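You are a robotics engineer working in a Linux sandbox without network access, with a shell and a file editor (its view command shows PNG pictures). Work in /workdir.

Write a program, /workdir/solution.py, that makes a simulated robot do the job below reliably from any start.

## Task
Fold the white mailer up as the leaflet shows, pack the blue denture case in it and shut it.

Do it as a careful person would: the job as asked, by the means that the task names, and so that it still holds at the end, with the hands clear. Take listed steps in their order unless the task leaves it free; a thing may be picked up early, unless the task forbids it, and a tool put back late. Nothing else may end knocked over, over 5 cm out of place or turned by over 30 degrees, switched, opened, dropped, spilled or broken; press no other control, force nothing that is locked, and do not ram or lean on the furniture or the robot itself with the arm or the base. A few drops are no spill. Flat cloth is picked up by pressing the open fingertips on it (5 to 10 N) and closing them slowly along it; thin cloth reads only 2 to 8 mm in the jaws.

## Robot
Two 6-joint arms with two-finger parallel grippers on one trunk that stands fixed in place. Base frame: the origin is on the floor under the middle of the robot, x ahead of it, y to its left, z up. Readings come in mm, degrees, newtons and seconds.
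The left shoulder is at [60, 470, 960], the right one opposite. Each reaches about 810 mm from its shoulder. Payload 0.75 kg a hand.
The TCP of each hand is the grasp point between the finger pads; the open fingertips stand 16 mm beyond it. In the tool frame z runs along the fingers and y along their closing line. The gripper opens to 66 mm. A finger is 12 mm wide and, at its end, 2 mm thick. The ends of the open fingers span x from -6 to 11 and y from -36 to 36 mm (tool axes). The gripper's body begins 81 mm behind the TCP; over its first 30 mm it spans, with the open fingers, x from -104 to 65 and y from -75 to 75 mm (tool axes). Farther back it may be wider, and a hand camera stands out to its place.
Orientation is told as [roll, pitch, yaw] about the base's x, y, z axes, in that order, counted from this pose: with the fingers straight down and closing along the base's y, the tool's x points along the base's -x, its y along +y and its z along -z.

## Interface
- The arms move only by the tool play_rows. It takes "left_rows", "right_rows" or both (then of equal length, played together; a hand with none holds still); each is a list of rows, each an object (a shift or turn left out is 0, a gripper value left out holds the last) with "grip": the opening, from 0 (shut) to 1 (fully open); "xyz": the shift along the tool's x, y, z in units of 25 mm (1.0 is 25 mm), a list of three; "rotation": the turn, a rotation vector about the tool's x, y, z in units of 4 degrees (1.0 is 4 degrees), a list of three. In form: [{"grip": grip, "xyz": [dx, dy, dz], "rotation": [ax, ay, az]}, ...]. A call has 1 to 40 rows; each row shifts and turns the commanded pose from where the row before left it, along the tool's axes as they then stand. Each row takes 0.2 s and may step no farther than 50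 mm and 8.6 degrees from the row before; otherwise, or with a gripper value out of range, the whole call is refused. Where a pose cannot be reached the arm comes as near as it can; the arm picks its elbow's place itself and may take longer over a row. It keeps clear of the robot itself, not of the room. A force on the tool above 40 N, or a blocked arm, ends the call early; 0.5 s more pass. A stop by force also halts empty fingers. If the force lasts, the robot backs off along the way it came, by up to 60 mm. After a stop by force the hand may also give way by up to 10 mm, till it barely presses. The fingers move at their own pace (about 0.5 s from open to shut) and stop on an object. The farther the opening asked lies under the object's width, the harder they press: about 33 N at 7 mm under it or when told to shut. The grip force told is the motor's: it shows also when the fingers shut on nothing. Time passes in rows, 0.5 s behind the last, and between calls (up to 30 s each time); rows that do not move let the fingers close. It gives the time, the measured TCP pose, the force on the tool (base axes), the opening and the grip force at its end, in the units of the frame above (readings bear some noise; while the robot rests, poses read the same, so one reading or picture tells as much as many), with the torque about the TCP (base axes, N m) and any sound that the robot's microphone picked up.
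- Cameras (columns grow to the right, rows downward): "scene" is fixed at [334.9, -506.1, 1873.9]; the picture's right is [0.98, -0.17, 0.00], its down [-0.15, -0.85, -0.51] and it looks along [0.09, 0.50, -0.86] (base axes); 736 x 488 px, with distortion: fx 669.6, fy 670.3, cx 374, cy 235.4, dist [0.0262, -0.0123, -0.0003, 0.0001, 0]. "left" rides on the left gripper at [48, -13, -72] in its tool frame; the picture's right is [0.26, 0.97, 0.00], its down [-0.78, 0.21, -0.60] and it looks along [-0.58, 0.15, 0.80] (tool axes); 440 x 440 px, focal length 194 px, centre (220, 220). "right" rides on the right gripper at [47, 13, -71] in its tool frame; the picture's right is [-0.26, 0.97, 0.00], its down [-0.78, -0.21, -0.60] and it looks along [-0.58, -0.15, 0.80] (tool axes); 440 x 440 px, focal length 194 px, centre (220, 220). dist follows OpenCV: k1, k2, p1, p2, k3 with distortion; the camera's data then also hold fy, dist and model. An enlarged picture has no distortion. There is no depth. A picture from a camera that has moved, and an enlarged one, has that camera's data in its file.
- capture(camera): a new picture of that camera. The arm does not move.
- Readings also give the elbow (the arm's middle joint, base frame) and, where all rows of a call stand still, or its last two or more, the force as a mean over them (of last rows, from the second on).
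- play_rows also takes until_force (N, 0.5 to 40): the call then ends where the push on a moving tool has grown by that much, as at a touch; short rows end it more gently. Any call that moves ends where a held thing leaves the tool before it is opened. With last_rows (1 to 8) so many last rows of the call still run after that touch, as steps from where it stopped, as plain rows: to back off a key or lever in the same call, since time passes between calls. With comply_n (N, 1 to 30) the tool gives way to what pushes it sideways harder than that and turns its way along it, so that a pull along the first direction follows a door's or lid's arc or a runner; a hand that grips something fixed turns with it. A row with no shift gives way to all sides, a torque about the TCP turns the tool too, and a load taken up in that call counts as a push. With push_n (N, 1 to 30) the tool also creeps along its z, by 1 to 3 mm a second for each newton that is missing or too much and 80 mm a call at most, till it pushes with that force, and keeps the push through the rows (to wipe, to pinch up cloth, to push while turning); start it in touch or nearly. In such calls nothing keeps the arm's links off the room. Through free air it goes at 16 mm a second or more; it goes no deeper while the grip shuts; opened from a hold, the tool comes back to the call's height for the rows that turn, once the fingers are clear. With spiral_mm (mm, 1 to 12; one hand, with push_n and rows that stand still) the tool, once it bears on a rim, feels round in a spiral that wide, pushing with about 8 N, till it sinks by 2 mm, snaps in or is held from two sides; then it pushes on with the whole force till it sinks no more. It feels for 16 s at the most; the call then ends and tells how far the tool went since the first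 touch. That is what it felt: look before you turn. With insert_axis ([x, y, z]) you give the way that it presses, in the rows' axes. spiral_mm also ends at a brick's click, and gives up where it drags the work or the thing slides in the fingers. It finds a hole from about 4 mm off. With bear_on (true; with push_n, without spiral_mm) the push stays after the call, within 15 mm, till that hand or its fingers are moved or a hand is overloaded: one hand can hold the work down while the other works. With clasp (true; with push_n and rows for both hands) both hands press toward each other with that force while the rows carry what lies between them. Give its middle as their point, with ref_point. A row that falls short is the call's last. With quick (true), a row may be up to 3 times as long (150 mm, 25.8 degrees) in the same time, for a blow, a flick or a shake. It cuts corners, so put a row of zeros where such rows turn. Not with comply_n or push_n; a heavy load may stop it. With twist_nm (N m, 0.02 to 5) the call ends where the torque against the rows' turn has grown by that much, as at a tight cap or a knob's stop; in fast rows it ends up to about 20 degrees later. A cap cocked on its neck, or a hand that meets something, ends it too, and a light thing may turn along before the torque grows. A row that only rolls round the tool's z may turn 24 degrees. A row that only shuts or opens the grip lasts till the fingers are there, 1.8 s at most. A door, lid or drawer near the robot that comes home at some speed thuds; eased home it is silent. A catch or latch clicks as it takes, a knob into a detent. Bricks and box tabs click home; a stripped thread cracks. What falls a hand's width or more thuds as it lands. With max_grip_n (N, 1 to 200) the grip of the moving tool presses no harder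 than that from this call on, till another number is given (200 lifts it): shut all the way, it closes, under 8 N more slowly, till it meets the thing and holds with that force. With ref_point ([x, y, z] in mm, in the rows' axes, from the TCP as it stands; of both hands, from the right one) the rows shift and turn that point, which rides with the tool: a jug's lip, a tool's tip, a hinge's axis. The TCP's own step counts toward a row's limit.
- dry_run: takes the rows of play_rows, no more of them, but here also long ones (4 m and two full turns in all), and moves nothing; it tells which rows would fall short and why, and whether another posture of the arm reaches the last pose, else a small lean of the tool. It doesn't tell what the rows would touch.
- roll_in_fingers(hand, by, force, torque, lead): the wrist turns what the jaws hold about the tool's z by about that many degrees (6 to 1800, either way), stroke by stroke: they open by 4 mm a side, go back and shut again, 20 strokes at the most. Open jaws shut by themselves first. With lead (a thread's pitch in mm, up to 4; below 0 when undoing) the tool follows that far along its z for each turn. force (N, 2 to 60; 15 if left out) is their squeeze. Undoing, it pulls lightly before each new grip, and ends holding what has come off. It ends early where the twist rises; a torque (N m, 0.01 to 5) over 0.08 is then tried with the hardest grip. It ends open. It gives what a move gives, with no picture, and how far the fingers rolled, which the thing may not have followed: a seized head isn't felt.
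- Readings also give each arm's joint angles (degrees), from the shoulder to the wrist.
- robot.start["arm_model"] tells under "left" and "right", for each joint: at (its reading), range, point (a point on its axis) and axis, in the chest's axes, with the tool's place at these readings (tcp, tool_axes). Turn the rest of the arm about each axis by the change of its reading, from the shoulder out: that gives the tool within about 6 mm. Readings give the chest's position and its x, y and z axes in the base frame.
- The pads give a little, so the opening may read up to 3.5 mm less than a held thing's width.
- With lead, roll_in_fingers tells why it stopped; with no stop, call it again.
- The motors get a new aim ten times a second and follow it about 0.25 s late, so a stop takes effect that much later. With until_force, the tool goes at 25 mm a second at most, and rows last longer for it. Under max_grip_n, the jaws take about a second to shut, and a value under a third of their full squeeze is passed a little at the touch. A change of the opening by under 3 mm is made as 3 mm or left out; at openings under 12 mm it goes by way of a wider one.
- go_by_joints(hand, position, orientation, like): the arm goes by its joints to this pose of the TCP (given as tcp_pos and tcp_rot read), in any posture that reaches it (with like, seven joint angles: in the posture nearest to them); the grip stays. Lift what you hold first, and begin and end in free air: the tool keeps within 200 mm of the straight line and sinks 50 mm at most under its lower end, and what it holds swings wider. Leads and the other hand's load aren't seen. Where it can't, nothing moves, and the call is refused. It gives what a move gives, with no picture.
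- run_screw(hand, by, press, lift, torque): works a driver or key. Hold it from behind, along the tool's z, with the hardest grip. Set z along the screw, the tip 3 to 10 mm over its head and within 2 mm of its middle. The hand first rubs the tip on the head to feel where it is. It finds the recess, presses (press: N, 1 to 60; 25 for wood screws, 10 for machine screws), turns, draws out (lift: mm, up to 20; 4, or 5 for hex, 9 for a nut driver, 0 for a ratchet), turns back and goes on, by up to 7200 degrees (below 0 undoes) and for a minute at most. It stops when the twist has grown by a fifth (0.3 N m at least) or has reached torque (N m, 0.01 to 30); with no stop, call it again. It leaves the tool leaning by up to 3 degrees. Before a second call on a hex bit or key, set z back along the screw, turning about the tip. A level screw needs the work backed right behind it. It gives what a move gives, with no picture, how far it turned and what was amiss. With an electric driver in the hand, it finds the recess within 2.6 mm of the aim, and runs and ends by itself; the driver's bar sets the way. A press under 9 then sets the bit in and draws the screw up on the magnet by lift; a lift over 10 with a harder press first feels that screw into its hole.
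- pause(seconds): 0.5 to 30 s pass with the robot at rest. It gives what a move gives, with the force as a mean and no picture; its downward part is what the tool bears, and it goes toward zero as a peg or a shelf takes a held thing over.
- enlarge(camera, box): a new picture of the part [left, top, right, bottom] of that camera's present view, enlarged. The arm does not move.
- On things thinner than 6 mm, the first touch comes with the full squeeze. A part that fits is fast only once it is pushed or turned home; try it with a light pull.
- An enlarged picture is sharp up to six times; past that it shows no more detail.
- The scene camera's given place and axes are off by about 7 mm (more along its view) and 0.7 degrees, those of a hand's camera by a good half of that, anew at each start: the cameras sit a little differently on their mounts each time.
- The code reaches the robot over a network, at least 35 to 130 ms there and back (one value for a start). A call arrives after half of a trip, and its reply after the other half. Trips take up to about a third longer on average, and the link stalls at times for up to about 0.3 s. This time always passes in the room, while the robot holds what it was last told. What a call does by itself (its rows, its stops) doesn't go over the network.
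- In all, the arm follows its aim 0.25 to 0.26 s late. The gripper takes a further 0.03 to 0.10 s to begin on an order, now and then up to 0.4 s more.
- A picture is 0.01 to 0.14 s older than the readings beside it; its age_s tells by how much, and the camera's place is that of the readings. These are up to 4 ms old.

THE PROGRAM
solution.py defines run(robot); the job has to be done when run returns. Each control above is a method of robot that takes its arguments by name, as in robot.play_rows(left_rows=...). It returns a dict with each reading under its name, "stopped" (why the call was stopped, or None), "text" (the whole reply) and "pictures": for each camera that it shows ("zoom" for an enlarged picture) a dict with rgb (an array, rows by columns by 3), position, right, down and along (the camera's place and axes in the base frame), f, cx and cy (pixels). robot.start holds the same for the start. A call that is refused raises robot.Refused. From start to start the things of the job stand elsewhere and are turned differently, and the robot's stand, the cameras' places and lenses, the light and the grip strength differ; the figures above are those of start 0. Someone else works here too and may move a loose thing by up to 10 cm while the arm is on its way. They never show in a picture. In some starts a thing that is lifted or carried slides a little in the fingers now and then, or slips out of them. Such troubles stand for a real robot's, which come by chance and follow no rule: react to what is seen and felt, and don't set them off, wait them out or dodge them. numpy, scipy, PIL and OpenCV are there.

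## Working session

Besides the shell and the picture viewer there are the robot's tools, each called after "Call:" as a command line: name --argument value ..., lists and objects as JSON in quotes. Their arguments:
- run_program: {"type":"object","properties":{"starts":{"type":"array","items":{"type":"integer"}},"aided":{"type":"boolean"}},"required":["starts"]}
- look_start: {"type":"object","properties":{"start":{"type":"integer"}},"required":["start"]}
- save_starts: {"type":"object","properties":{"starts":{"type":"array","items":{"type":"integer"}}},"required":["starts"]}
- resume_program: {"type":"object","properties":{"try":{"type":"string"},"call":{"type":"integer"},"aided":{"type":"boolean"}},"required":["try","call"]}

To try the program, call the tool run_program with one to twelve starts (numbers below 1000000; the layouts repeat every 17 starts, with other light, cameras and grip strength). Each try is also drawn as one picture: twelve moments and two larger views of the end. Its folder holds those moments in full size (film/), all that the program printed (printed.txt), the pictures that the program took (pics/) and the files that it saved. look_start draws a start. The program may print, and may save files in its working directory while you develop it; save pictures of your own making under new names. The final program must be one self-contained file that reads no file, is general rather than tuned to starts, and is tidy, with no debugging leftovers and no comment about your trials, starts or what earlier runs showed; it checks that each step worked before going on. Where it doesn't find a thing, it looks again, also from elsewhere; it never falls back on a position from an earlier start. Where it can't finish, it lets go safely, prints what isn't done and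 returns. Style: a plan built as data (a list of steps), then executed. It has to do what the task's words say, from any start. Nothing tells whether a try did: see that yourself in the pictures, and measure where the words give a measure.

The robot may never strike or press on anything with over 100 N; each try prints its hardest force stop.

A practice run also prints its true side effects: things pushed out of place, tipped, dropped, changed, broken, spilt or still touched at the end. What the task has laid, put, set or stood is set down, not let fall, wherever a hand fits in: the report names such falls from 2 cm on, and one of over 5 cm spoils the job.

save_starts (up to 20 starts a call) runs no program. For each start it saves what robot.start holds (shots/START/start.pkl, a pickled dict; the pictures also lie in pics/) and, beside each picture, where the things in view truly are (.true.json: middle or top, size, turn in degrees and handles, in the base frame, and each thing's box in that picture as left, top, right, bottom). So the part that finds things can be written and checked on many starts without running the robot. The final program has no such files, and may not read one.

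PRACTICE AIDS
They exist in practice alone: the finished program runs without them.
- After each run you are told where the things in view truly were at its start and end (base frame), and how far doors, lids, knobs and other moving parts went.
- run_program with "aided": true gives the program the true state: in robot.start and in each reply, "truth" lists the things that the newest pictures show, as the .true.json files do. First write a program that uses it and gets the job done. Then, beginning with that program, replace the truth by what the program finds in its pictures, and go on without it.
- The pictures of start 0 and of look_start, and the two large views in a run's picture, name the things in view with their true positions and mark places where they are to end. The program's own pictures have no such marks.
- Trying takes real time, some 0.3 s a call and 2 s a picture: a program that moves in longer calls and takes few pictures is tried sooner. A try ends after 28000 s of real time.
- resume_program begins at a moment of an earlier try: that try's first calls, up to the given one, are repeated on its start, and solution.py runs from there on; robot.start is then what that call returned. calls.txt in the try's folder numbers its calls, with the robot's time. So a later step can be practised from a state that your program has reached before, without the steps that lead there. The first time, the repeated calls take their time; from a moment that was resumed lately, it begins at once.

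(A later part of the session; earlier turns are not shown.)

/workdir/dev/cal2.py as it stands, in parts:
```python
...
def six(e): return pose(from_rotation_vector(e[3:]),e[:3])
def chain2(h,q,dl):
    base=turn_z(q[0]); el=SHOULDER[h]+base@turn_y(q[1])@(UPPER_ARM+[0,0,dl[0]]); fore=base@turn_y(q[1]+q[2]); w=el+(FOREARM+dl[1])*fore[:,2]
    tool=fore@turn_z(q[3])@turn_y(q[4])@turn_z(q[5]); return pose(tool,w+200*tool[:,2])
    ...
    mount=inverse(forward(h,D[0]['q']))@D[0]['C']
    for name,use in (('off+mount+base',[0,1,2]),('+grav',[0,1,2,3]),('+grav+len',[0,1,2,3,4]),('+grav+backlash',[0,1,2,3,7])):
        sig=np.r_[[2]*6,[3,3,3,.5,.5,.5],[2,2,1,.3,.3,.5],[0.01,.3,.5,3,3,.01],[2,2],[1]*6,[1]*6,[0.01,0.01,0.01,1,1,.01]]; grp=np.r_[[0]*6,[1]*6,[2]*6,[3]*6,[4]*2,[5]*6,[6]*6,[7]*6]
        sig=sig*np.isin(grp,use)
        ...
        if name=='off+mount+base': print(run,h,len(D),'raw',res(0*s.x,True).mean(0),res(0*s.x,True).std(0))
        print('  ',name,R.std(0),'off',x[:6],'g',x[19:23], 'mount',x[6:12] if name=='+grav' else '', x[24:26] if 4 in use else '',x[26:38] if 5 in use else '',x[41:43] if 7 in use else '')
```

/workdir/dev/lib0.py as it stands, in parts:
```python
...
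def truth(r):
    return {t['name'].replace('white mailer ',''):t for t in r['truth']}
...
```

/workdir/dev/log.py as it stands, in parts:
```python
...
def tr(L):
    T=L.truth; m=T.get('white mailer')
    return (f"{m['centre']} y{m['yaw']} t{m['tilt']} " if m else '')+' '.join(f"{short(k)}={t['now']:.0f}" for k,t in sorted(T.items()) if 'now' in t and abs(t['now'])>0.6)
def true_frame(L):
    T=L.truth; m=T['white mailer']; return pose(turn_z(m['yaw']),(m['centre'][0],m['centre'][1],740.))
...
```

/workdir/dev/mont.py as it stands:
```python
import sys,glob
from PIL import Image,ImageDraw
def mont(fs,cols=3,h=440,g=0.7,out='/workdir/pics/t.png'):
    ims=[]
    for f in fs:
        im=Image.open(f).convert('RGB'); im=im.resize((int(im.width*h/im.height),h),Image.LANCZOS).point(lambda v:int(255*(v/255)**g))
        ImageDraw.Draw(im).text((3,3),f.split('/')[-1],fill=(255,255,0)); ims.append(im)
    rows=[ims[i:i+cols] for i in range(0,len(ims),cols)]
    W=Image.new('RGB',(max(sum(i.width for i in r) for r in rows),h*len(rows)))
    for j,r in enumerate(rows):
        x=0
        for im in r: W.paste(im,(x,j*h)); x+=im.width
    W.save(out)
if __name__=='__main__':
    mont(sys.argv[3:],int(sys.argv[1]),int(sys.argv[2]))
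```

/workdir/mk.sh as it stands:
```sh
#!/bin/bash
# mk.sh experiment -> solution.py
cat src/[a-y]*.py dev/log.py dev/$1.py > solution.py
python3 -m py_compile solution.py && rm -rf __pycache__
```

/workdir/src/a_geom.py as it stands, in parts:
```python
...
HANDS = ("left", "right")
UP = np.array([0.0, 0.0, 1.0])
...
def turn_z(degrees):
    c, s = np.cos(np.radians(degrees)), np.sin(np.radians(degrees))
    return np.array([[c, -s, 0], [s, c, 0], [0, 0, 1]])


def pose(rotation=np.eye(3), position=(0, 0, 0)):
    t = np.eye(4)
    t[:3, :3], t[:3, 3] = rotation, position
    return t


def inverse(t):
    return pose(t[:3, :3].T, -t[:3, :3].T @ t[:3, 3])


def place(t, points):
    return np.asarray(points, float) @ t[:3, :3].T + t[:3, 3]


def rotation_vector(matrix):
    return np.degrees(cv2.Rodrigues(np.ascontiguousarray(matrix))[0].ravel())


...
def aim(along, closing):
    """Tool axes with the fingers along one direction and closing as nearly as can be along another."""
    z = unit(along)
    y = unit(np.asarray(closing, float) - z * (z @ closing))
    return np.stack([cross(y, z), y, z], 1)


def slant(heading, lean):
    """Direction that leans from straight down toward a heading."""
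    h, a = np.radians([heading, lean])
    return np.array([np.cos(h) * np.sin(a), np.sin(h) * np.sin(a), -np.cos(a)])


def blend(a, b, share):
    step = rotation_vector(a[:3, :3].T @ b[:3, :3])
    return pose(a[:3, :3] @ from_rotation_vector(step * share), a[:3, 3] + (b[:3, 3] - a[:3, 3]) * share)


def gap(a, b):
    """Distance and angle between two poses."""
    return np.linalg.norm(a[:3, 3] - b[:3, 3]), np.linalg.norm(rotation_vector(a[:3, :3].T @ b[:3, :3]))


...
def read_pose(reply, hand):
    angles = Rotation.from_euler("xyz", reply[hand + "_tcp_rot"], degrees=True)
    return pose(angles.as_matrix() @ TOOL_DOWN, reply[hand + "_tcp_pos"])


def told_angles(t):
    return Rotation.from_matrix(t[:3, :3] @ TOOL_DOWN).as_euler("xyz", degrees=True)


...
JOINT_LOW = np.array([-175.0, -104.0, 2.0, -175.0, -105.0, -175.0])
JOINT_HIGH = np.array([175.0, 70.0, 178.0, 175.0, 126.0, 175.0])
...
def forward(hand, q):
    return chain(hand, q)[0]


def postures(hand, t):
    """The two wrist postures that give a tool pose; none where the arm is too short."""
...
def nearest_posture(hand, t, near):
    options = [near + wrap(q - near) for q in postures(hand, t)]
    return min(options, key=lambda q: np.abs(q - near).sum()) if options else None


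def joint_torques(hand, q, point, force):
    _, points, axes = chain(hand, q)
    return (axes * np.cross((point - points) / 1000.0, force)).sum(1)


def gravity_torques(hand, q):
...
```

```bash
cd /workdir && cat > src/c_arm.py <<'E'


# ---------------------------------------------------------------- moving the arms

SAG = np.array([0.0, 0.15, 0.15, 1.0, 0.6, 0.0])  # degrees per N m of the arm's own weight
STIFFNESS = np.radians([43.0, 265.0, 227.0, 10.0, 37.0, 10.0])  # N m per degree
STICTION = np.array([0.21, 0.15, 0.3, 0.13, 0.1, 0.28])  # degrees
STICTION_PER_LOAD = np.array([0.0, 0.068, 0.0, 0.0, 0.0, 0.0])
ROW_MM, ROW_DEGREES, MOST_ROWS = 48.0, 8.3, 40
NO_PUSH = np.zeros(3)
TIP = np.array([0.0, 0.0, 16.0])


class Failure(Exception):
    """A step could not be done."""


@dataclass
class Way:
    """A pose on a hand's way, the force that its fingertip is to exert there and the pace of getting there."""
    tool: np.ndarray
    push: np.ndarray = field(default_factory=lambda: NO_PUSH)
    pace: float = 25.0
    opening: float = None


class Arm:
    """One arm: its readings, its commanded pose, and how its soft joints lag behind their command."""

    def __init__(self, hand, reply):
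        self.hand = hand
        self.side = -1 if hand == "left" else 1
        self.offsets = np.zeros(6)
        self.read(reply)
        self.goal = self.joints
        self.command = forward(hand, self.reading)
        self.trim = np.zeros(6)
        self.sense = np.zeros(6)
        self.push = NO_PUSH
        self.point = TIP
        self.opening = 66.0

    def read(self, reply):
        a, s = reply[self.hand + "_joint angles"], self.side
        coarse = np.array([s * a[0], a[1], a[3], s * a[4], a[5], s * a[6]])
        fine = nearest_posture(self.hand, read_pose(reply, self.hand), coarse)
        self.reading = (coarse + fine) / 2 if fine is not None and np.abs(fine - coarse).max() < 0.2 else coarse
        self.width = reply[self.hand + "_grip_width"]
        self.force = np.array(reply[self.hand + "_contact_force"])

    @property
    def joints(self):
        return self.reading + self.offsets

    @property
    def tool(self):
        return forward(self.hand, self.joints)

    @property
    def aimed(self):
        return forward(self.hand, self.goal)

    def told_joints(self, q):
        s = self.side
        return [float(v) for v in (s * q[0], q[1], 0.0, q[2], s * q[3], q[4], s * q[5])]

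    def order(self, q, push=NO_PUSH):
        """The joint command under which the arm rests at q and exerts this force."""
        weight = gravity_torques(self.hand, q)
        lag = SAG * weight + self.trim - self.sense * (STICTION + STICTION_PER_LOAD * np.abs(weight))
        load = joint_torques(self.hand, q, place(forward(self.hand, q), self.point), push) / STIFFNESS
        return np.clip(q - self.offsets - lag + load, JOINT_LOW + 0.3, JOINT_HIGH - 0.3)

    def trace(self, ways):
        """Joint postures, pushes and openings along a way, one for each row."""
        out, q, tool, push = [], self.goal, self.aimed, self.push
        for way in ways:
            far, turned = gap(tool, way.tool)
            count = int(max(1, np.ceil(far / way.pace - 0.01), np.ceil(turned / 6.0)))
            for k in range(1, count + 1):
                q = nearest_posture(self.hand, blend(tool, way.tool, k / count), q)
                if q is None or (q < JOINT_LOW).any() or (q > JOINT_HIGH).any():
                    raise Failure(f"the {self.hand} arm cannot follow its way")
                out.append((q, push + (way.push - push) * k / count, way.opening))
            tool, push = way.tool, way.push
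        return out

    def rows(self, trace):
        """Rows that take the arm along a trace; the arm's state is moved on to its end."""
        rows = []
        for q, push, opening in trace:
            self.sense = np.where(np.abs(q - self.goal) > 0.04, np.sign(q - self.goal), self.sense)
            self.goal, self.push = q, push
            start, end = self.command, forward(self.hand, self.order(q, push))
            far, turned = gap(start, end)
            count = int(max(1, np.ceil(far / ROW_MM), np.ceil(turned / ROW_DEGREES)))
            for k in range(1, count + 1):
                target = blend(start, end, k / count)
                step = inverse(self.command) @ target
                rows.append({"xyz": [float(v) for v in step[:3, 3] / 25.0],
                             "rotation": [float(v) for v in rotation_vector(step[:3, :3]) / 4.0]})
                self.command = target
            if opening is not None:
                self.opening = opening
                rows[-count]["grip"] = float(np.clip(opening / 66.0, 0.0, 1.0))
        return rows


class Rig:
    """Both arms."""

    def __init__(self, robot):
        self.robot = robot
        self.arms = {hand: Arm(hand, robot.start) for hand in HANDS}

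    def take(self, reply):
        for arm in self.arms.values():
            arm.read(reply)
        return reply

    def play(self, traces, **options):
        rows = {hand: self.arms[hand].rows(trace) for hand, trace in traces.items()}
        length = max(len(r) for r in rows.values())
        for first in range(0, length, MOST_ROWS):
            part = {hand + "_rows": (r + [{"xyz": [0, 0, 0]}] * (length - len(r)))[first:first + MOST_ROWS]
                    for hand, r in rows.items()}
            reply = self.take(self.robot.play_rows(**part, **options))
            if reply["stopped"] or "out of reach" in reply["text"]:
                for hand in traces:
                    arm = self.arms[hand]
                    arm.command, arm.goal, arm.push = forward(hand, arm.reading), arm.joints, NO_PUSH
                raise Failure("an arm was stopped on its way")

    def move(self, hand, *ways, **options):
        self.play({hand: self.arms[hand].trace(ways)}, **options)

    def settle(self, hand, within=0.8, tries=3):
        """In free air, trim the command until the fingertip is where it is meant to be."""
        arm = self.arms[hand]
        for _ in range(tries):
            if np.linalg.norm(place(arm.tool, arm.point) - place(arm.aimed, arm.point)) < within:
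                break
            miss = arm.goal - arm.joints
            off = np.abs(miss) > 0.06
            arm.trim = arm.trim - miss * off
            arm.sense = np.where(off, np.sign(miss), arm.sense)
            self.play({hand: [(arm.goal, arm.push, None)]})

    def jump(self, hand, q):
        """Go by joints, through free air."""
        arm = self.arms[hand]
        arm.trim, arm.sense = np.zeros(6), np.sign(q - arm.joints)
        order = arm.order(q)
        target = forward(hand, order)
        self.take(self.robot.go_by_joints(hand=hand, position=[float(v) for v in target[:3, 3]],
                                          orientation=[float(v) for v in told_angles(target)],
                                          like=arm.told_joints(order)))
        arm.command, arm.goal, arm.push = target, q, NO_PUSH
E
sed -i '1i from dataclasses import dataclass, field\n' src/a_geom.py
cat >> dev/log.py <<'E'
CAL={10:dict(left=[0.68,-0.47,0.24,-1.61,0.52,-2.69],right=[-0.08,-0.09,0.01,1.21,-1.87,-0.76])}
def tool_at(B,P,R,point=TIP): 
    R=B[:3,:3]@R; return pose(R,place(B,P)-R@point)
def best(h,T):
    qs=[q for q in postures(h,T) if (q>JOINT_LOW+5).all() and (q<JOINT_HIGH-5).all()]
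    return min(qs,key=lambda q:max(abs(q[3]),0.9*abs(q[5])))
def rep(L,rig,h,B,tag=''):
    a=rig.arms[h]; iB=inverse(B); p=place(iB@a.tool,a.point)
    print(tag,h[0],L.last['time_s'],'p',p,'err',p-place(iB@a.aimed,a.point),'F',iB[:3,:3]@a.force,tr(L))
E
python3 - <<'E'
s=open('/workdir/dev/cal2.py').read()
s=s.replace("(('off+mount+base',[0,1,2]),('+grav',[0,1,2,3]),('+grav+len',[0,1,2,3,4]),('+grav+backlash',[0,1,2,3,7]))","(('off+mount+base',[0,1,2]),)").replace("[3,3,3,.5,.5,.5]","[3,3,8,.5,.5,.5]").replace("[2,2,1,.3,.3,.5]","[1,1,.1,.01,.01,.5]").replace("'mount',x[6:12] if name=='+grav' else ''","'mount',x[6:12],'base',x[12:18]")
open('/workdir/dev/cal3.py','w').write(s)
E
python3 dev/cal3.py
```

```text
014_start10 left 29 raw [ 4.13 -0.3  -8.78 -1.01  1.68  3.9 ] [3.87 3.71 2.7  0.7  0.9  0.43]
   off+mount+base [0.49 0.56 0.55 0.2  0.13 0.09] off [ 0.73 -0.3   0.16 -1.71  0.5  -2.68] g [0. 0. 0. 0.] mount [-0.6  -1.25 12.3   0.43  0.16 -0.07] base [-0.88  0.05  0.05  0.01  0.    0.14]   
014_start10 right 29 raw [-1.33 -0.3  -0.    1.02  0.04 -0.11] [4.07 4.83 1.86 1.01 0.94 0.9 ]
   off+mount+base [0.76 0.4  0.32 0.09 0.11 0.18] off [-0.09 -0.35  0.49  1.23 -1.84 -0.76] g [0. 0. 0. 0.] mount [ 0.7  -3.36 -0.61  0.37  0.23  0.09] base [-0.25  3.19 -0.04  0.    0.    0.09]   
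014_start7 left 29 raw [-1.3   5.05  2.37 -0.63  0.89 -0.7 ] [4.17 3.82 2.06 0.65 0.74 0.27]
   off+mount+base [0.35 0.57 0.47 0.23 0.1  0.15] off [ 0.69 -0.26  0.31 -1.37  0.28  1.7 ] g [0. 0. 0. 0.] mount [ 3.96 -2.66 -4.63  0.3  -0.21 -0.15] base [ 0.33 -0.19 -0.04  0.   -0.01  0.51]   
014_start7 right 12 raw [ 1.02  1.37 -9.2  -3.33 -2.14  4.13] [2.88 3.34 2.1  0.31 0.5  0.5 ]
   off+mount+base [0.51 0.77 0.48 0.1  0.09 0.14] off [ 0.62  0.65 -0.57 -2.88  1.19 -2.87] g [0. 0. 0. 0.] mount [-0.11 -3.94  3.38  0.06  0.16 -0.1 ] base [ 1.14 -2.62 -0.02  0.    0.01  0.28]   
```

```bash
cd /workdir && cat > dev/cal4.py <<'E'
exec(open('/workdir/dev/cal2.py').read().split("for run,data")[0])
for run,data in out.items():
    D=[d for d in data if (run[-1]=='0' or d['n']<116) and d['good']>0.8*d['ok'] and d['good']>120]
    mount={d['h']:inverse(forward(d['h'],d['q']))@d['C'] for d in D}
    for name,use in (('off',[0,1]),('+len',[0,1,4]),('+grav',[0,1,3]),('+shoulder',[0,1,5]),('+scale',[0,1,6]),('+scale+grav',[0,1,3,6])):
        one=np.r_[[1,.6,.6,2,2,2],[3,3,8,.5,.5,.5],[.1,.2,1,1],[2,2],[2,2,2]]*np.isin(np.r_[[0]*6,[1]*6,[3]*4,[4]*2,[5]*3],use)
        sig=np.r_[one,one,[1,1,.1,.01,.01,.5],0.01*(6 in use)]; n=len(one)
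        def res(z,raw=False):
            X=z*sig; R=[]
            for d in D:
                h=d['h']; x=X[:n] if h=='left' else X[n:2*n]; M=d['M'].copy(); M[:3,3]*=1+X[-1]
                Ct=d['B']@six(X[2*n:2*n+6])@inverse(M); q=d['q']
                Cm=pose(position=x[18:21])@chain2(h,q+x[:6]+np.r_[0,x[12:16],0]*gravity_torques(h,q),x[16:18])@mount[h]@six(x[6:12]); tip=inverse(mount[h])[:3,3]
                R.append(np.r_[place(Ct,tip)-place(Cm,tip),rotation_vector(Ct[:3,:3]@Cm[:3,:3].T)])
            R=np.array(R)
            return R if raw else np.r_[(R/[.5,.5,.5,.2,.2,.2]).ravel(),z]
        s=least_squares(res,np.zeros(len(sig)),method='lm',max_nfev=500); R=res(s.x,True); X=s.x*sig
        print(run,name,round(s.cost),R.std(0),'base',X[2*n:-1],X[-1].round(4))
        for x in (X[:n],X[n:2*n]): print('      ',x[:6],x[6:9],x[12:][one[12:]>0])
E
python3 dev/cal4.py
```

```text
014_start10 off 161 [0.67 0.46 0.46 0.16 0.13 0.15] base [-0.85  2.75  0.03  0.01  0.    0.27] 0.0
       [ 1.01 -0.34  0.22 -1.7   0.51 -2.5 ] [-0.79 -0.84 13.07] []
       [-0.04 -0.4   0.57  1.24 -1.83 -0.96] [ 0.83 -2.59 -0.8 ] []
014_start10 +len 152 [0.67 0.41 0.44 0.16 0.13 0.15] base [ 0.69  1.73 -0.01  0.01  0.    0.16] 0.0
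       [ 0.93 -0.4   0.25 -1.7   0.53 -2.49] [-0.92 -0.97 13.39] [0.71 1.48]
       [-0.17 -0.33  0.5   1.24 -1.83 -0.99] [ 0.78 -2.43 -1.11] [-0.5  -0.89]
014_start10 +grav 153 [0.64 0.44 0.43 0.16 0.14 0.15] base [-0.58  2.75 -0.    0.01  0.    0.25] 0.0
       [ 1.02 -0.36  0.6  -1.7   0.54 -2.49] [-0.81 -0.9  13.24] [ 0.01 -0.13  0.26  0.09]
       [-0.06 -0.26  0.18  1.24 -1.83 -0.96] [ 0.83 -2.7  -0.68] [-0.02  0.11  0.13  0.13]
014_start10 +shoulder 137 [0.57 0.46 0.44 0.16 0.12 0.14] base [-0.34  0.79 -0.    0.01 -0.    0.16] 0.0
       [ 0.74 -0.47  0.27 -1.71  0.52 -2.64] [-0.93 -0.68 12.61] [ 1.06 -0.07 -1.47]
       [-0.04  0.22 -0.02  1.21 -1.87 -0.86] [ 0.9  -2.88 -0.32] [-2.05 -3.23  3.46]
014_start10 +scale 121 [0.52 0.29 0.44 0.16 0.13 0.14] base [-0.79  2.5   0.08  0.01  0.01  0.26] -0.009
       [ 0.96 -0.18  0.09 -1.67  0.51 -2.57] [-1.08 -0.62 13.79] []
       [-0.02 -0.29  0.5   1.21 -1.82 -0.92] [ 0.95 -2.4   0.11] []
014_start10 +scale+grav 114 [0.5  0.28 0.4  0.16 0.14 0.14] base [-0.61  2.42  0.05  0.01  0.    0.25] -0.0096
       [ 0.95  0.05  0.02 -1.66  0.52 -2.58] [-1.12 -0.74 14.  ] [-0.03  0.01  0.29  0.32]
       [-0.03 -0.1  -0.03  1.2  -1.83 -0.92] [ 0.96 -2.51  0.31] [-0.02  0.15  0.16  0.09]
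014_start7 off 119 [0.4  0.63 0.47 0.23 0.1  0.15] base [ 0.74 -2.84 -0.07  0.    0.    0.25] 0.0
       [ 0.41 -0.24  0.28 -1.37  0.29  1.65] [ 3.32 -2.77 -4.41] []
       [ 0.67  0.59 -0.48 -2.89  1.14 -2.75] [-0.06 -3.91  3.51] []
014_start7 +len 97 [0.45 0.48 0.42 0.2  0.1  0.14] base [ 1.76 -0.7  -0.02  0.    0.    0.35] 0.0
       [ 0.61 -0.17  0.28 -1.36  0.28  1.74] [ 3.35 -3.07 -3.81] [1.84 0.33]
       [ 0.5   0.56 -0.31 -2.85  1.16 -3.  ] [-0.04 -4.61  4.34] [2.67 0.37]
014_start7 +grav 111 [0.38 0.63 0.42 0.21 0.1  0.15] base [ 0.47 -2.8  -0.07  0.    0.    0.28] 0.0
       [ 0.43 -0.62  0.74 -1.39  0.31  1.64] [ 3.34 -3.03 -4.04] [ 0.03 -0.11  0.38  0.24]
       [ 0.7   0.1   0.2  -2.92  1.22 -2.72] [-0.1  -3.84  3.33] [ 0.06 -0.21  0.22 -0.05]
014_start7 +shoulder 108 [0.43 0.59 0.45 0.2  0.1  0.14] base [ 0.31 -0.88 -0.01  0.    0.    0.29] 0.0
       [ 0.48 -0.04  0.17 -1.36  0.24  1.69] [ 3.36 -2.96 -4.21] [0.65 1.21 1.6 ]
       [ 0.68  0.74 -0.28 -2.91  0.89 -2.76] [ 0.05 -4.56  4.18] [1.59 1.79 3.37]
014_start7 +scale 83 [0.31 0.33 0.41 0.22 0.1  0.15] base [ 0.64 -2.95 -0.03  0.    0.    0.21] -0.0114
       [ 0.36 -0.05  0.16 -1.39  0.27  1.65] [ 2.96 -2.57 -3.26] []
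       [ 0.69  0.6  -0.45 -2.94  1.13 -2.66] [ 0.15 -4.04  5.35] []
014_start7 +scale+grav 76 [0.31 0.35 0.37 0.19 0.1  0.15] base [ 0.3  -2.91 -0.04 -0.    0.    0.25] -0.0119
       [ 0.37 -0.16  0.18 -1.4   0.27  1.61] [ 2.95 -2.88 -2.85] [-0.    0.03  0.49  0.35]
       [ 0.72  0.25  0.04 -2.95  1.17 -2.67] [ 0.13 -4.08  5.4 ] [ 0.04 -0.16  0.24  0.16]
```

```bash
cd /workdir && sed -i '/^CAL=/d' dev/log.py && cat >> dev/log.py <<'E'
CAL={10:dict(left=[0.96,-0.18,0.09,-1.67,0.51,-2.57],right=[-0.02,-0.29,0.5,1.21,-1.82,-0.92],shift=(-0.79,2.5,0),yaw=0.26)}
def setup(L,s=10):
    rig=Rig(L)
    for h in HANDS: rig.arms[h].offsets=np.array(CAL[s][h]); rig.arms[h].goal=rig.arms[h].joints
    return rig,lambda: true_frame(L)@pose(turn_z(CAL[s]['yaw']),CAL[s]['shift'])
E
cat > dev/e6.py <<'E'
def main(L):
    rig,box=setup(L); B=box(); R_,L_=rig.arms['right'],rig.arms['left']
    Rh=aim(slant(-20,30),(0,1,0))
    rig.jump('left',best('left',tool_at(B,(-35,10,90),Rh)))
    rig.move('left',Way(tool_at(B,(-35,10,12),Rh),opening=0)); rig.settle('left'); rep(L,rig,'left',B,'hover')
    rig.move('left',Way(tool_at(B,(-35,10,4),Rh),pace=5),Way(tool_at(B,(-35,10,4),Rh),push=-15*UP)); rep(L,rig,'left',B,'hold')
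    R_.point=P=np.array([0,-33,16.])
    for i,(lean,pre,top) in enumerate([(30,5,35),(30,5,60),(20,7,60),(20,7,90)]):
        B=box(); R=aim(slant(90,lean),(0,1,1)); x=35
        if i==0: rig.jump('right',best('right',tool_at(B,(x,-110,80),R,P)))
        a0=L.truth['front wall']['now']
        if a0>3: break
        def at(a,r=53.7,push=0): 
            d=np.array([0,-np.cos(np.radians(a)),np.sin(np.radians(a))])
            return Way(tool_at(B,np.array([x,-51.5,0.3])+r*d,R,P),push=-push*B[:3,:3]@d)
        rig.move('right',Way(tool_at(B,(x,-110,6),R,P))); rig.settle('right'); rep(L,rig,'right',B,'hover')
        rig.move('right',Way(tool_at(B,(x,-109,0),R,P),push=-1.5*UP,pace=4),Way(tool_at(B,(x,-106,0),R,P),push=-0.5*UP,pace=2),at(0,54,pre)); rep(L,rig,'right',B,'touch')
        L.capture(camera='right')
        rig.move('right',*[at(a,54,pre) for a in np.linspace(0,top,int(top/9)+1)[1:]]); rep(L,rig,'right',B,f'arc {top}')
        L.capture(camera='right')
        rig.move('right',at(top,54,0),at(top,75,0),Way(tool_at(B,(x,-120,70),R,P))); rep(L,rig,'right',B,'off')
    for t in (2,10): L.pause(seconds=t); print(tr(L))
E
./mk.sh e6
```

```text
(no output)
```

Call:
run_program --starts '[10]' --aided true

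```text
start 10: the program ran to its end; ended at 54 s after 43 calls; force stops 0; side effects: lab box is still touched; picture: runs/015_start10/film.png
truly, at the start (base frame, mm): white mailer middle [429.0, 57.0, 741.0], turned -40.0 degrees; blue denture case middle [570.0, -127.0, 754.0], turned 92.0 degrees; white mailer inside top [431.0, 60.0, 743.0], turned -40.0 degrees; white mailer left back ear middle [404.0, 178.0, 741.0], turned to 0.0 degrees (shut 90.0, open 0.0); white mailer left wall top middle [325.0, 144.0, 741.0], turned to 0.0 degrees (shut 90.0, open 0.0); white mailer left outer wall middle [348.0, 125.0, 741.0], turned to -0.0 degrees (shut 90.0, open 0.0); white mailer left inner wall middle [303.0, 163.0, 741.0], turned to 0.0 degrees (shut 90.0, open 0.0); white mailer left lid wing middle [463.0, 231.0, 741.0], turned to 0.0 degrees (shut 90.0, open 0.0); white mailer back wall middle [479.0, 117.0, 741.0], turned to -0.0 degrees (shut 90.0, open 0.0); white mailer left front ear middle [305.0, 61.0, 741.0], turned to -0.0 degrees (shut 90.0, open 0.0); white mailer lid middle [528.0, 175.0, 741.0], turned to -0.0 degrees (shut 90.0, open 0.0); white mailer front wall middle [379.0, -2.0, 741.0], turned to 0.0 degrees (shut 90.0, open 0.0); white mailer tuck flap middle [575.0, 231.0, 741.0], turned to -0.0 degrees (shut 90.0, open 0.0); white mailer right front ear middle [454.0, -64.0, 741.0], turned to -0.0 degrees (shut 90.0, open 0.0); white mailer right back ear middle [552.0, 53.0, 741.0], turned to 0.0 degrees (shut 90.0, open 0.0); white mailer right lid wing middle [594.0, 120.0, 741.0], turned to 0.0 degrees (shut 90.0, open 0.0)
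truly, at the end (base frame, mm): white mailer middle [432.0, 59.0, 741.0], turned -37.0 degrees; blue denture case middle [570.0, -127.0, 754.0], turned 92.0 degrees; white mailer inside top [434.0, 62.0, 743.0], turned -37.0 degrees; white mailer left outer wall middle [349.0, 123.0, 742.0], turned to 0.1 degrees (shut 90.0, open 0.0); white mailer back wall middle [479.0, 121.0, 742.0], turned to 0.0 degrees (shut 90.0, open 0.0); white mailer left back ear middle [401.0, 179.0, 742.0], turned to 0.0 degrees (shut 90.0, open 0.0); white mailer left wall top middle [325.0, 141.0, 742.0], turned to -0.0 degrees (shut 90.0, open 0.0); white mailer front wall middle [385.0, -3.0, 742.0], turned to 1.3 degrees (shut 90.0, open 0.0); white mailer left front ear middle [308.0, 57.0, 742.0], turned to 0.0 degrees (shut 90.0, open 0.0); white mailer right front ear middle [463.0, -61.0, 742.0], turned to 0.0 degrees (shut 90.0, open 0.0); white mailer left inner wall middle [302.0, 159.0, 742.0], turned to -0.0 degrees (shut 90.0, open 0.0); white mailer right outer wall middle [515.0, -5.0, 742.0], turned to 0.0 degrees (shut 90.0, open 0.0); white mailer lid middle [526.0, 182.0, 742.0], turned to -0.0 degrees (shut 90.0, open 0.0); white mailer left lid wing middle [458.0, 234.0, 742.0], turned to 0.0 degrees (shut 90.0, open 0.0); white mailer right back ear middle [556.0, 61.0, 742.0], turned to 0.0 degrees (shut 90.0, open 0.0); white mailer right wall top middle [539.0, -23.0, 742.0], turned to -0.0 degrees (shut 90.0, open 0.0)
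truly, parts that move: white mailer left back ear turns from 90 (shut) to 0 (open) degrees: 0 at the start, 0 to 0 on the way, 0 at the end; white mailer left wall top turns from 90 (shut) to 0 (open) degrees: 0 at the start, 0 to 0 on the way, -0 at the end; white mailer left outer wall turns from 90 (shut) to 0 (open) degrees: -0 at the start, -0 to 0.1 on the way, 0.1 at the end; white mailer left inner wall turns from 90 (shut) to 0 (open) degrees: 0 at the start, 0 to 0 on the way, -0 at the end; white mailer left lid wing turns from 90 (shut) to 0 (open) degrees: 0 at the start, 0 to 0 on the way, 0 at the end; white mailer back wall turns from 90 (shut) to 0 (open) degrees: -0 at the start, -0 to -0 on the way, 0 at the end; white mailer left front ear turns from 90 (shut) to 0 (open) degrees: -0 at the start, -0 to -0 on the way, 0 at the end; white mailer lid turns from 90 (shut) to 0 (open) degrees: -0 at the start, -0 to -0 on the way, -0 at the end
hover l 5.8 p [-34.5  10.6  11.2] err [ 0.5  0.6 -0.8] F [ 3.8  0.1 -2.6] [429.0, 57.0, 741.0] y-40.0 t0 
hold l 6.9 p [-33.5   9.7   7.2] err [ 1.5 -0.3  3.2] F [-3.8  0.8 19.1] [429.0, 57.0, 741.0] y-40.0 t0 
hover r 11.6 p [  35.4 -109.7    5.9] err [ 0.4  0.3 -0.1] F [-0.6  0.2  1.1] [429.0, 57.0, 741.0] y-40.0 t0 
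touch r 13.2 p [  36.3 -103.6    1. ] err [1.3 1.9 0.7] F [  0.1 -10.4   5.4] [429.0, 57.0, 741.0] y-40.0 t0 
arc 35 r 14.4 p [ 37.  -95.1  26.9] err [ 2.   0.6 -4.3] F [-0.1 -1.3 -2.7] [429.0, 57.0, 741.0] y-40.0 t0 fw=1
off r 15.8 p [  35.4 -120.1   68.1] err [ 0.4 -0.1 -1.9] F [-0.4  4.9 -2.4] [429.0, 57.0, 741.0] y-40.0 t0 fw=1
hover r 19.4 p [  35.2 -108.6    7.3] err [0.2 1.4 1.3] F [ 0.1  3.3 -2.8] [429.0, 57.0, 741.0] y-40.0 t0 fw=1
touch r 20.9 p [  33.6 -103.5    0.6] err [-1.4  2.   0.3] F [  0.7 -11.4   2.6] [429.0, 57.0, 741.0] y-40.0 t0 
arc 60 r 22.8 p [ 34.1 -79.8  41.8] err [-0.9 -1.3 -5.3] F [ 0.  -5.   1.5] [429.0, 57.0, 741.0] y-40.0 t0 
off r 24.2 p [  36.6 -115.8   70. ] err [1.6 4.2 0. ] F [ 0.6  4.6 -1.2] [429.0, 57.0, 741.0] y-40.0 t0 
hover r 27.7 p [  34.5 -110.6    5.7] err [-0.5 -0.6 -0.3] F [0.4 2.3 0.8] [429.0, 57.0, 741.0] y-40.0 t0 
touch r 29.2 p [  36.2 -101.     1.5] err [1.2 4.5 1.2] F [  0.9 -12.4   2.2] [431.0, 58.0, 741.0] y-39.0 t0 
arc 60 r 31.1 p [ 34.4 -80.4  39. ] err [-0.6 -1.9 -8. ] F [-0.1 -5.8  0.4] [431.0, 58.0, 741.0] y-39.0 t0 
off r 32.5 p [  35.7 -119.2   70.9] err [0.7 0.8 0.9] F [-0.6  5.4 -0.8] [431.0, 58.0, 741.0] y-39.0 t0 
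hover r 35.4 p [  34.9 -109.6    5.7] err [-0.1  0.4 -0.3] F [-0.3 -0.4 -2.6] [431.0, 58.0, 741.0] y-39.0 t0 
touch r 37.0 p [  35.  -101.5    1.4] err [-0.   4.   1.1] F [  0.4 -12.5   2.4] [432.0, 59.0, 741.0] y-38.0 t0 
arc 90 r 39.6 p [ 33.4 -59.6  40.8] err [ -1.6  -8.1 -13.5] F [ 0.5 -7.8  1.5] [432.0, 59.0, 741.0] y-37.0 t0 fw=1
off r 41.2 p [  34.8 -118.2   69.7] err [-0.2  1.8 -0.3] F [-0.9  6.2 -1.6] [432.0, 59.0, 741.0] y-37.0 t0 fw=1
[432.0, 59.0, 741.0] y-37.0 t0 fw=1
[432.0, 59.0, 741.0] y-37.0 t0 fw=1
```

```bash
cd /workdir && python3 dev/mont.py 4 440 $(ls runs/015_start10/pics/*right.png | tail -8)
```

```text
(no output)
```

View /workdir/pics/t.png

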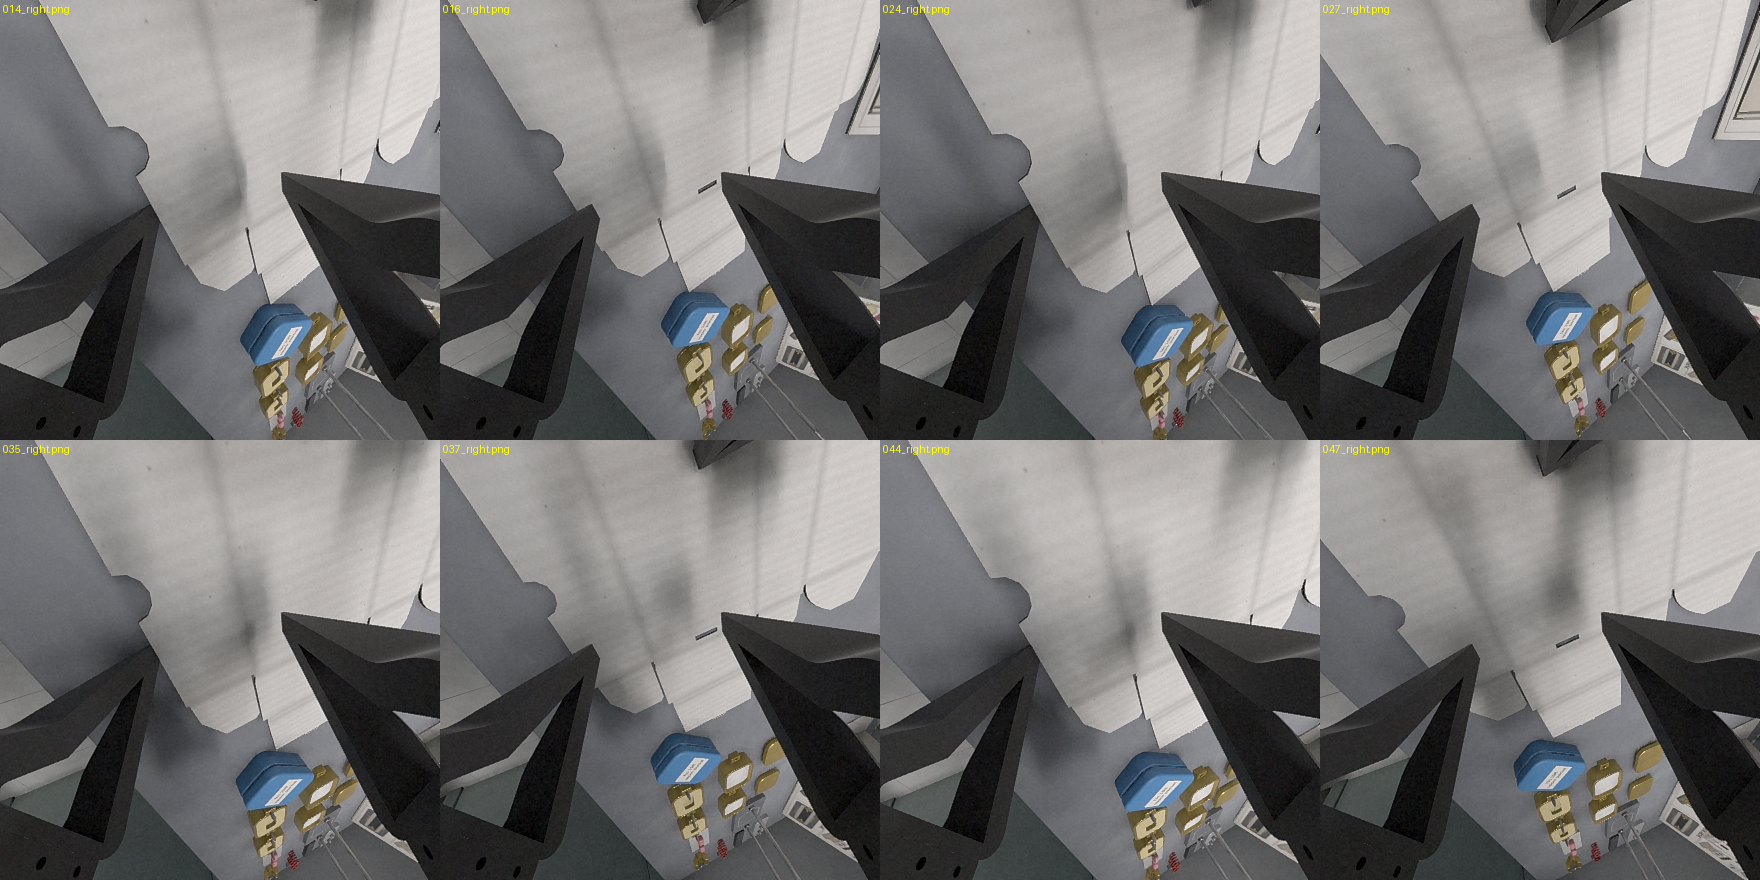

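```bash
cd /workdir && cat > dev/e7.py <<'E'
def main(L):
    rig,box=setup(L); B=box(); A=rig.arms['left']
    rig.jump('right',np.array([0,-10,110,0,70,0.]))
    x=-35; w=64
    for i,(press,sq,top,stp) in enumerate([(14,6,50,10),(14,10,50,25),(20,10,50,50)]):
        B=box()
        def at(a,dz=0,push=0,w=w,opening=None,pace=25):
            R=aim(slant(-90,a),(0,1,0)); return Way(tool_at(B,(x,-42.5,2.9+dz),R,np.array([0,w/2,16])),push=-push*UP,opening=opening,pace=pace)
        A.point=np.array([0,0,16.])
        if i==0: rig.jump('left',best('left',at(-2.6,80).tool))
        rig.move('left',at(-2.6,8,opening=w+2)); rig.settle('left'); rep(L,rig,'left',B,'hover')
        rig.move('left',at(-2.6,0,pace=4),at(-2.6,0,6)); rep(L,rig,'left',B,'touch')
        rig.play({'left':[(A.goal,A.push,0)]*3},max_grip_n=sq); rep(L,rig,'left',B,f'grip {A.width}')
        L.capture(camera='left')
        A.point=np.array([0,31,16.])
        rig.move('left',at(-2.6,0,press,62))
        for a in range(stp,top+1,stp):
            rig.move('left',at(a,0,press,A.width)); rep(L,rig,'left',B,f'arc {a} {A.width}')
        L.capture(camera='left')
        rig.move('left',at(top,0,press,66,66),at(top,0,0,66),at(top,70,0,66)); rep(L,rig,'left',B,'off')
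        if L.truth['front wall']['now']>4: break
    for t in (2,10): L.pause(seconds=t); print(tr(L))
E
./mk.sh e7
```

```text
(no output)
```

Call:
run_program --starts '[10]' --aided true

```text
start 10: the program ran to its end; ended at 71 s after 42 calls; force stops 0; side effects: none; picture: runs/016_start10/film.png
truly, at the start (base frame, mm): white mailer middle [429.0, 57.0, 741.0], turned -40.0 degrees; blue denture case middle [570.0, -127.0, 754.0], turned 92.0 degrees; white mailer inside top [431.0, 60.0, 743.0], turned -40.0 degrees; white mailer left back ear middle [404.0, 178.0, 741.0], turned to 0.0 degrees (shut 90.0, open 0.0); white mailer left wall top middle [325.0, 144.0, 741.0], turned to 0.0 degrees (shut 90.0, open 0.0); white mailer left outer wall middle [348.0, 125.0, 741.0], turned to -0.0 degrees (shut 90.0, open 0.0); white mailer left inner wall middle [303.0, 163.0, 741.0], turned to 0.0 degrees (shut 90.0, open 0.0); white mailer left lid wing middle [463.0, 231.0, 741.0], turned to 0.0 degrees (shut 90.0, open 0.0); white mailer back wall middle [479.0, 117.0, 741.0], turned to -0.0 degrees (shut 90.0, open 0.0); white mailer left front ear middle [305.0, 61.0, 741.0], turned to -0.0 degrees (shut 90.0, open 0.0); white mailer lid middle [528.0, 175.0, 741.0], turned to -0.0 degrees (shut 90.0, open 0.0); white mailer front wall middle [379.0, -2.0, 741.0], turned to 0.0 degrees (shut 90.0, open 0.0); white mailer tuck flap middle [575.0, 231.0, 741.0], turned to -0.0 degrees (shut 90.0, open 0.0); white mailer right front ear middle [454.0, -64.0, 741.0], turned to -0.0 degrees (shut 90.0, open 0.0); white mailer right back ear middle [552.0, 53.0, 741.0], turned to 0.0 degrees (shut 90.0, open 0.0); white mailer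 right lid wing middle [594.0, 120.0, 741.0], turned to 0.0 degrees (shut 90.0, open 0.0)
truly, at the end (base frame, mm): white mailer middle [426.0, 99.0, 742.0], turned -15.0 degrees; blue denture case middle [570.0, -129.0, 754.0], turned 94.0 degrees; white mailer inside top [427.0, 103.0, 743.0], turned -15.0 degrees; white mailer front wall middle [405.0, 24.0, 742.0], turned to 0.3 degrees (shut 90.0, open 0.0); white mailer left front ear middle [312.0, 51.0, 742.0], turned to 0.4 degrees (shut 90.0, open 0.0); white mailer left outer wall middle [325.0, 127.0, 742.0], turned to 0.0 degrees (shut 90.0, open 0.0); white mailer left wall top middle [296.0, 135.0, 742.0], turned to 0.5 degrees (shut 90.0, open 0.0); white mailer right front ear middle [499.0, -1.0, 742.0], turned to -0.1 degrees (shut 90.0, open 0.0); white mailer left inner wall middle [268.0, 143.0, 742.0], turned to 0.6 degrees (shut 90.0, open 0.0); white mailer back wall middle [447.0, 175.0, 742.0], turned to 0.2 degrees (shut 90.0, open 0.0); white mailer left back ear middle [352.0, 199.0, 742.0], turned to 1.0 degrees (shut 90.0, open 0.0); white mailer right outer wall middle [527.0, 71.0, 742.0], turned to -0.1 degrees (shut 90.0, open 0.0); white mailer right wall top middle [556.0, 63.0, 741.0], turned to 0.0 degrees (shut 90.0, open 0.0); white mailer right back ear middle [540.0, 147.0, 742.0], turned to 0.3 degrees (shut 90.0, open 0.0); white mailer right inner wall middle [584.0, 56.0, 742.0], turned to 0.1 degrees (shut 90.0, open 0.0); white mailer lid middle [467.0, 248.0, 742.0], turned to 0.3 degrees (shut 90.0, open 0.0)
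truly, parts that move: white mailer left back ear turns from 90 (shut) to 0 (open) degrees: 0 at the start, 0 to 1.1 on the way, 1 at the end; white mailer left wall top turns from 90 (shut) to 0 (open) degrees: 0 at the start, 0 to 0.8 on the way, 0.5 at the end; white mailer left outer wall turns from 90 (shut) to 0 (open) degrees: -0 at the start, -0 to 0.7 on the way, 0 at the end; white mailer left inner wall turns from 90 (shut) to 0 (open) degrees: 0 at the start, 0 to 0.7 on the way, 0.6 at the end; white mailer left lid wing turns from 90 (shut) to 0 (open) degrees: 0 at the start, 0 to 0 on the way, 0 at the end; white mailer back wall turns from 90 (shut) to 0 (open) degrees: -0 at the start, -0.8 to 0.5 on the way, 0.2 at the end; white mailer left front ear turns from 90 (shut) to 0 (open) degrees: -0 at the start, -0 to 1.1 on the way, 0.4 at the end; white mailer lid turns from 90 (shut) to 0 (open) degrees: -0 at the start, -0.1 to 1.3 on the way, 0.3 at the end
hover l 6.9 p [-35.4 -75.3   6. ] err [-0.4 -0.8 -3.5] F [ 5.  -2.1 -1.4] [429.0, 57.0, 741.0] y-40.0 t0 
touch l 8.0 p [-36.9 -74.7   1.6] err [-1.9 -0.3  0.2] F [-6.9  3.  17.3] [429.0, 57.0, 742.0] y-40.0 t0 
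grip 61.6 l 14.0 p [-36.7 -74.9   1.4] err [-1.7 -0.5 -0. ] F [-1.9  0.7 17. ] [428.0, 56.0, 741.0] y-40.0 t0 
arc 10 48.4 l 16.5 p [-36.6 -38.9   2.3] err [-1.6  3.4 -0.6] F [-0.  -0.3 13.5] [427.0, 55.0, 741.0] y-40.0 t0 
arc 20 7.6 l 18.6 p [-36.3 -24.8  -4.2] err [-1.3 11.3 -4.8] F [ 2.5 -0.   5.5] [425.0, 52.0, 742.0] y-39.0 t0 
arc 30 0.0 l 19.6 p [-35.5 -26.2 -10.5] err [-0.5 -7.3  0.2] F [ 2.  -5.2 20. ] [424.0, 51.0, 741.0] y-39.0 t0 
arc 40 0.0 l 20.5 p [-34.8 -28.8 -14.5] err [  0.2 -10.1   2.6] F [-0.1 -7.4 23.3] [424.0, 51.0, 741.0] y-39.0 t0 
arc 50 0.0 l 21.5 p [-34.4 -31.6 -17.7] err [ 0.6 -9.   3.2] F [ 0.3 -7.7 27.7] [424.0, 51.0, 742.0] y-39.0 t0 
off l 23.5 p [-36.3 -45.9  66.2] err [-1.3 -2.1 -8.3] F [-0.2 -0.1 -3.2] [430.0, 64.0, 803.0] y-34.0 t2 lfe=1 low=1
hover l 28.2 p [-35.2 -75.3  10.6] err [-0.2 -0.9  1.1] F [-3.3  1.9  1. ] [434.0, 76.0, 742.0] y-29.0 t0 fw=1 lfe=1 lid=1
touch l 29.3 p [-34.9 -75.1   2. ] err [ 0.1 -0.7  0.5] F [-3.9  2.4  8.9] [434.0, 76.0, 741.0] y-29.0 t0 fw=1 lfe=1 lid=1
grip 48.4 l 35.3 p [-34.3 -74.2   2.4] err [0.7 0.3 0.9] F [ 0.4  0.4 10.1] [432.0, 73.0, 742.0] y-29.0 t0 lfe=1
arc 25 14.7 l 37.9 p [-38.  -25.4  -4.5] err [-3.  10.9 -4.5] F [ 3.1 -2.4  5.4] [433.0, 78.0, 742.0] y-31.0 t0 lfe=1
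arc 50 0.0 l 39.4 p [-37.8 -25.1 -17.9] err [-2.8  2.2 -2.7] F [ 1.2 -5.1 20. ] [432.0, 78.0, 742.0] y-31.0 t0 lfe=1
off l 41.5 p [-37.5 -44.3  73.8] err [-2.5 -0.5 -0.6] F [ 1.5 -0.2 -2.8] [435.0, 85.0, 808.0] y-27.0 t2 bw=-1 fw=-4 lfe=1
hover l 46.1 p [-35.  -75.   10.6] err [ 0.  -0.5  1.2] F [ 5.8 -3.9 -1.6] [430.0, 102.0, 742.0] y-18.0 t0 lbe=1 lfe=1 liw=1 low=1 lwt=1
touch l 47.3 p [-36.7 -73.8   2.1] err [-1.7  0.6  0.6] F [ 1.1 -0.2 11.1] [430.0, 102.0, 742.0] y-18.0 t0 lbe=1 lfe=1 liw=1 low=1 lwt=1
grip 52.5 l 53.2 p [-37.2 -72.8   1.6] err [-2.2  1.7  0.1] F [-1.4  1.2 10.3] [430.0, 101.0, 742.0] y-18.0 t0 lbe=1 lfe=1 liw=1 lwt=1
arc 50 0.0 l 56.4 p [-41.6 -20.  -16.2] err [ -6.6  19.3 -15.3] F [ 5.4 -0.7 22.4] [426.0, 105.0, 741.0] y-20.0 t0 lbe=1 lfe=1 liw=1 lwt=1
off l 58.2 p [-37.8 -49.7  75.1] err [-2.8 -5.9  0.7] F [ 0.6 -0.  -2.5] [427.0, 101.0, 806.0] y-15.0 t4 lbe=1 lfe=1 liw=1 lwt=1
[426.0, 99.0, 742.0] y-15.0 t0 lbe=1
[426.0, 99.0, 742.0] y-15.0 t0 lbe=1
```

View /workdir/runs/016_start10/film.png

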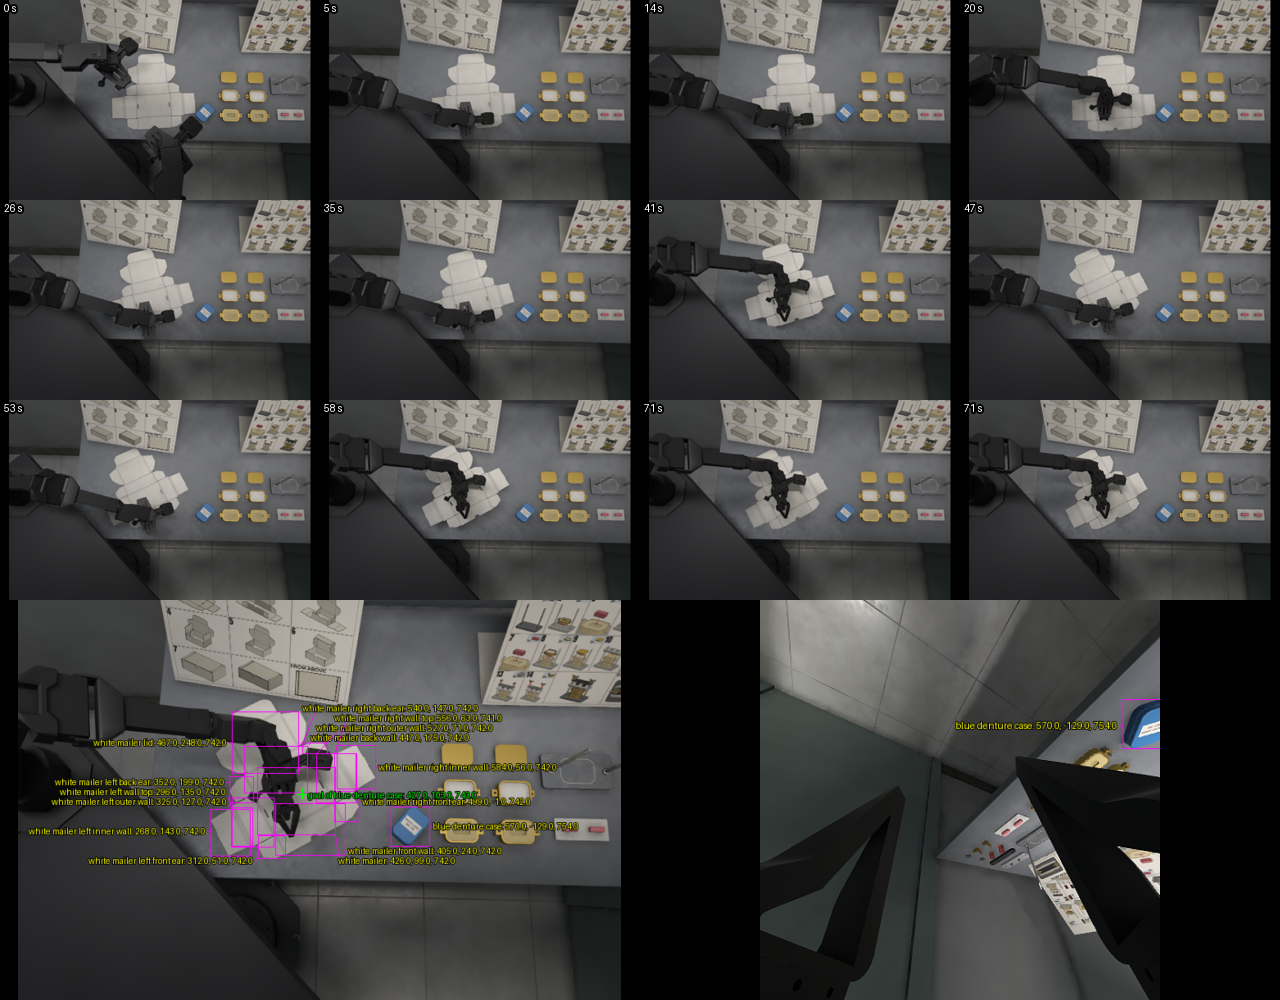

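```bash
cd /workdir && python3 dev/mont.py 3 440 $(ls runs/016_start10/pics/*left.png | tail -6)
```

```text
(no output)
```

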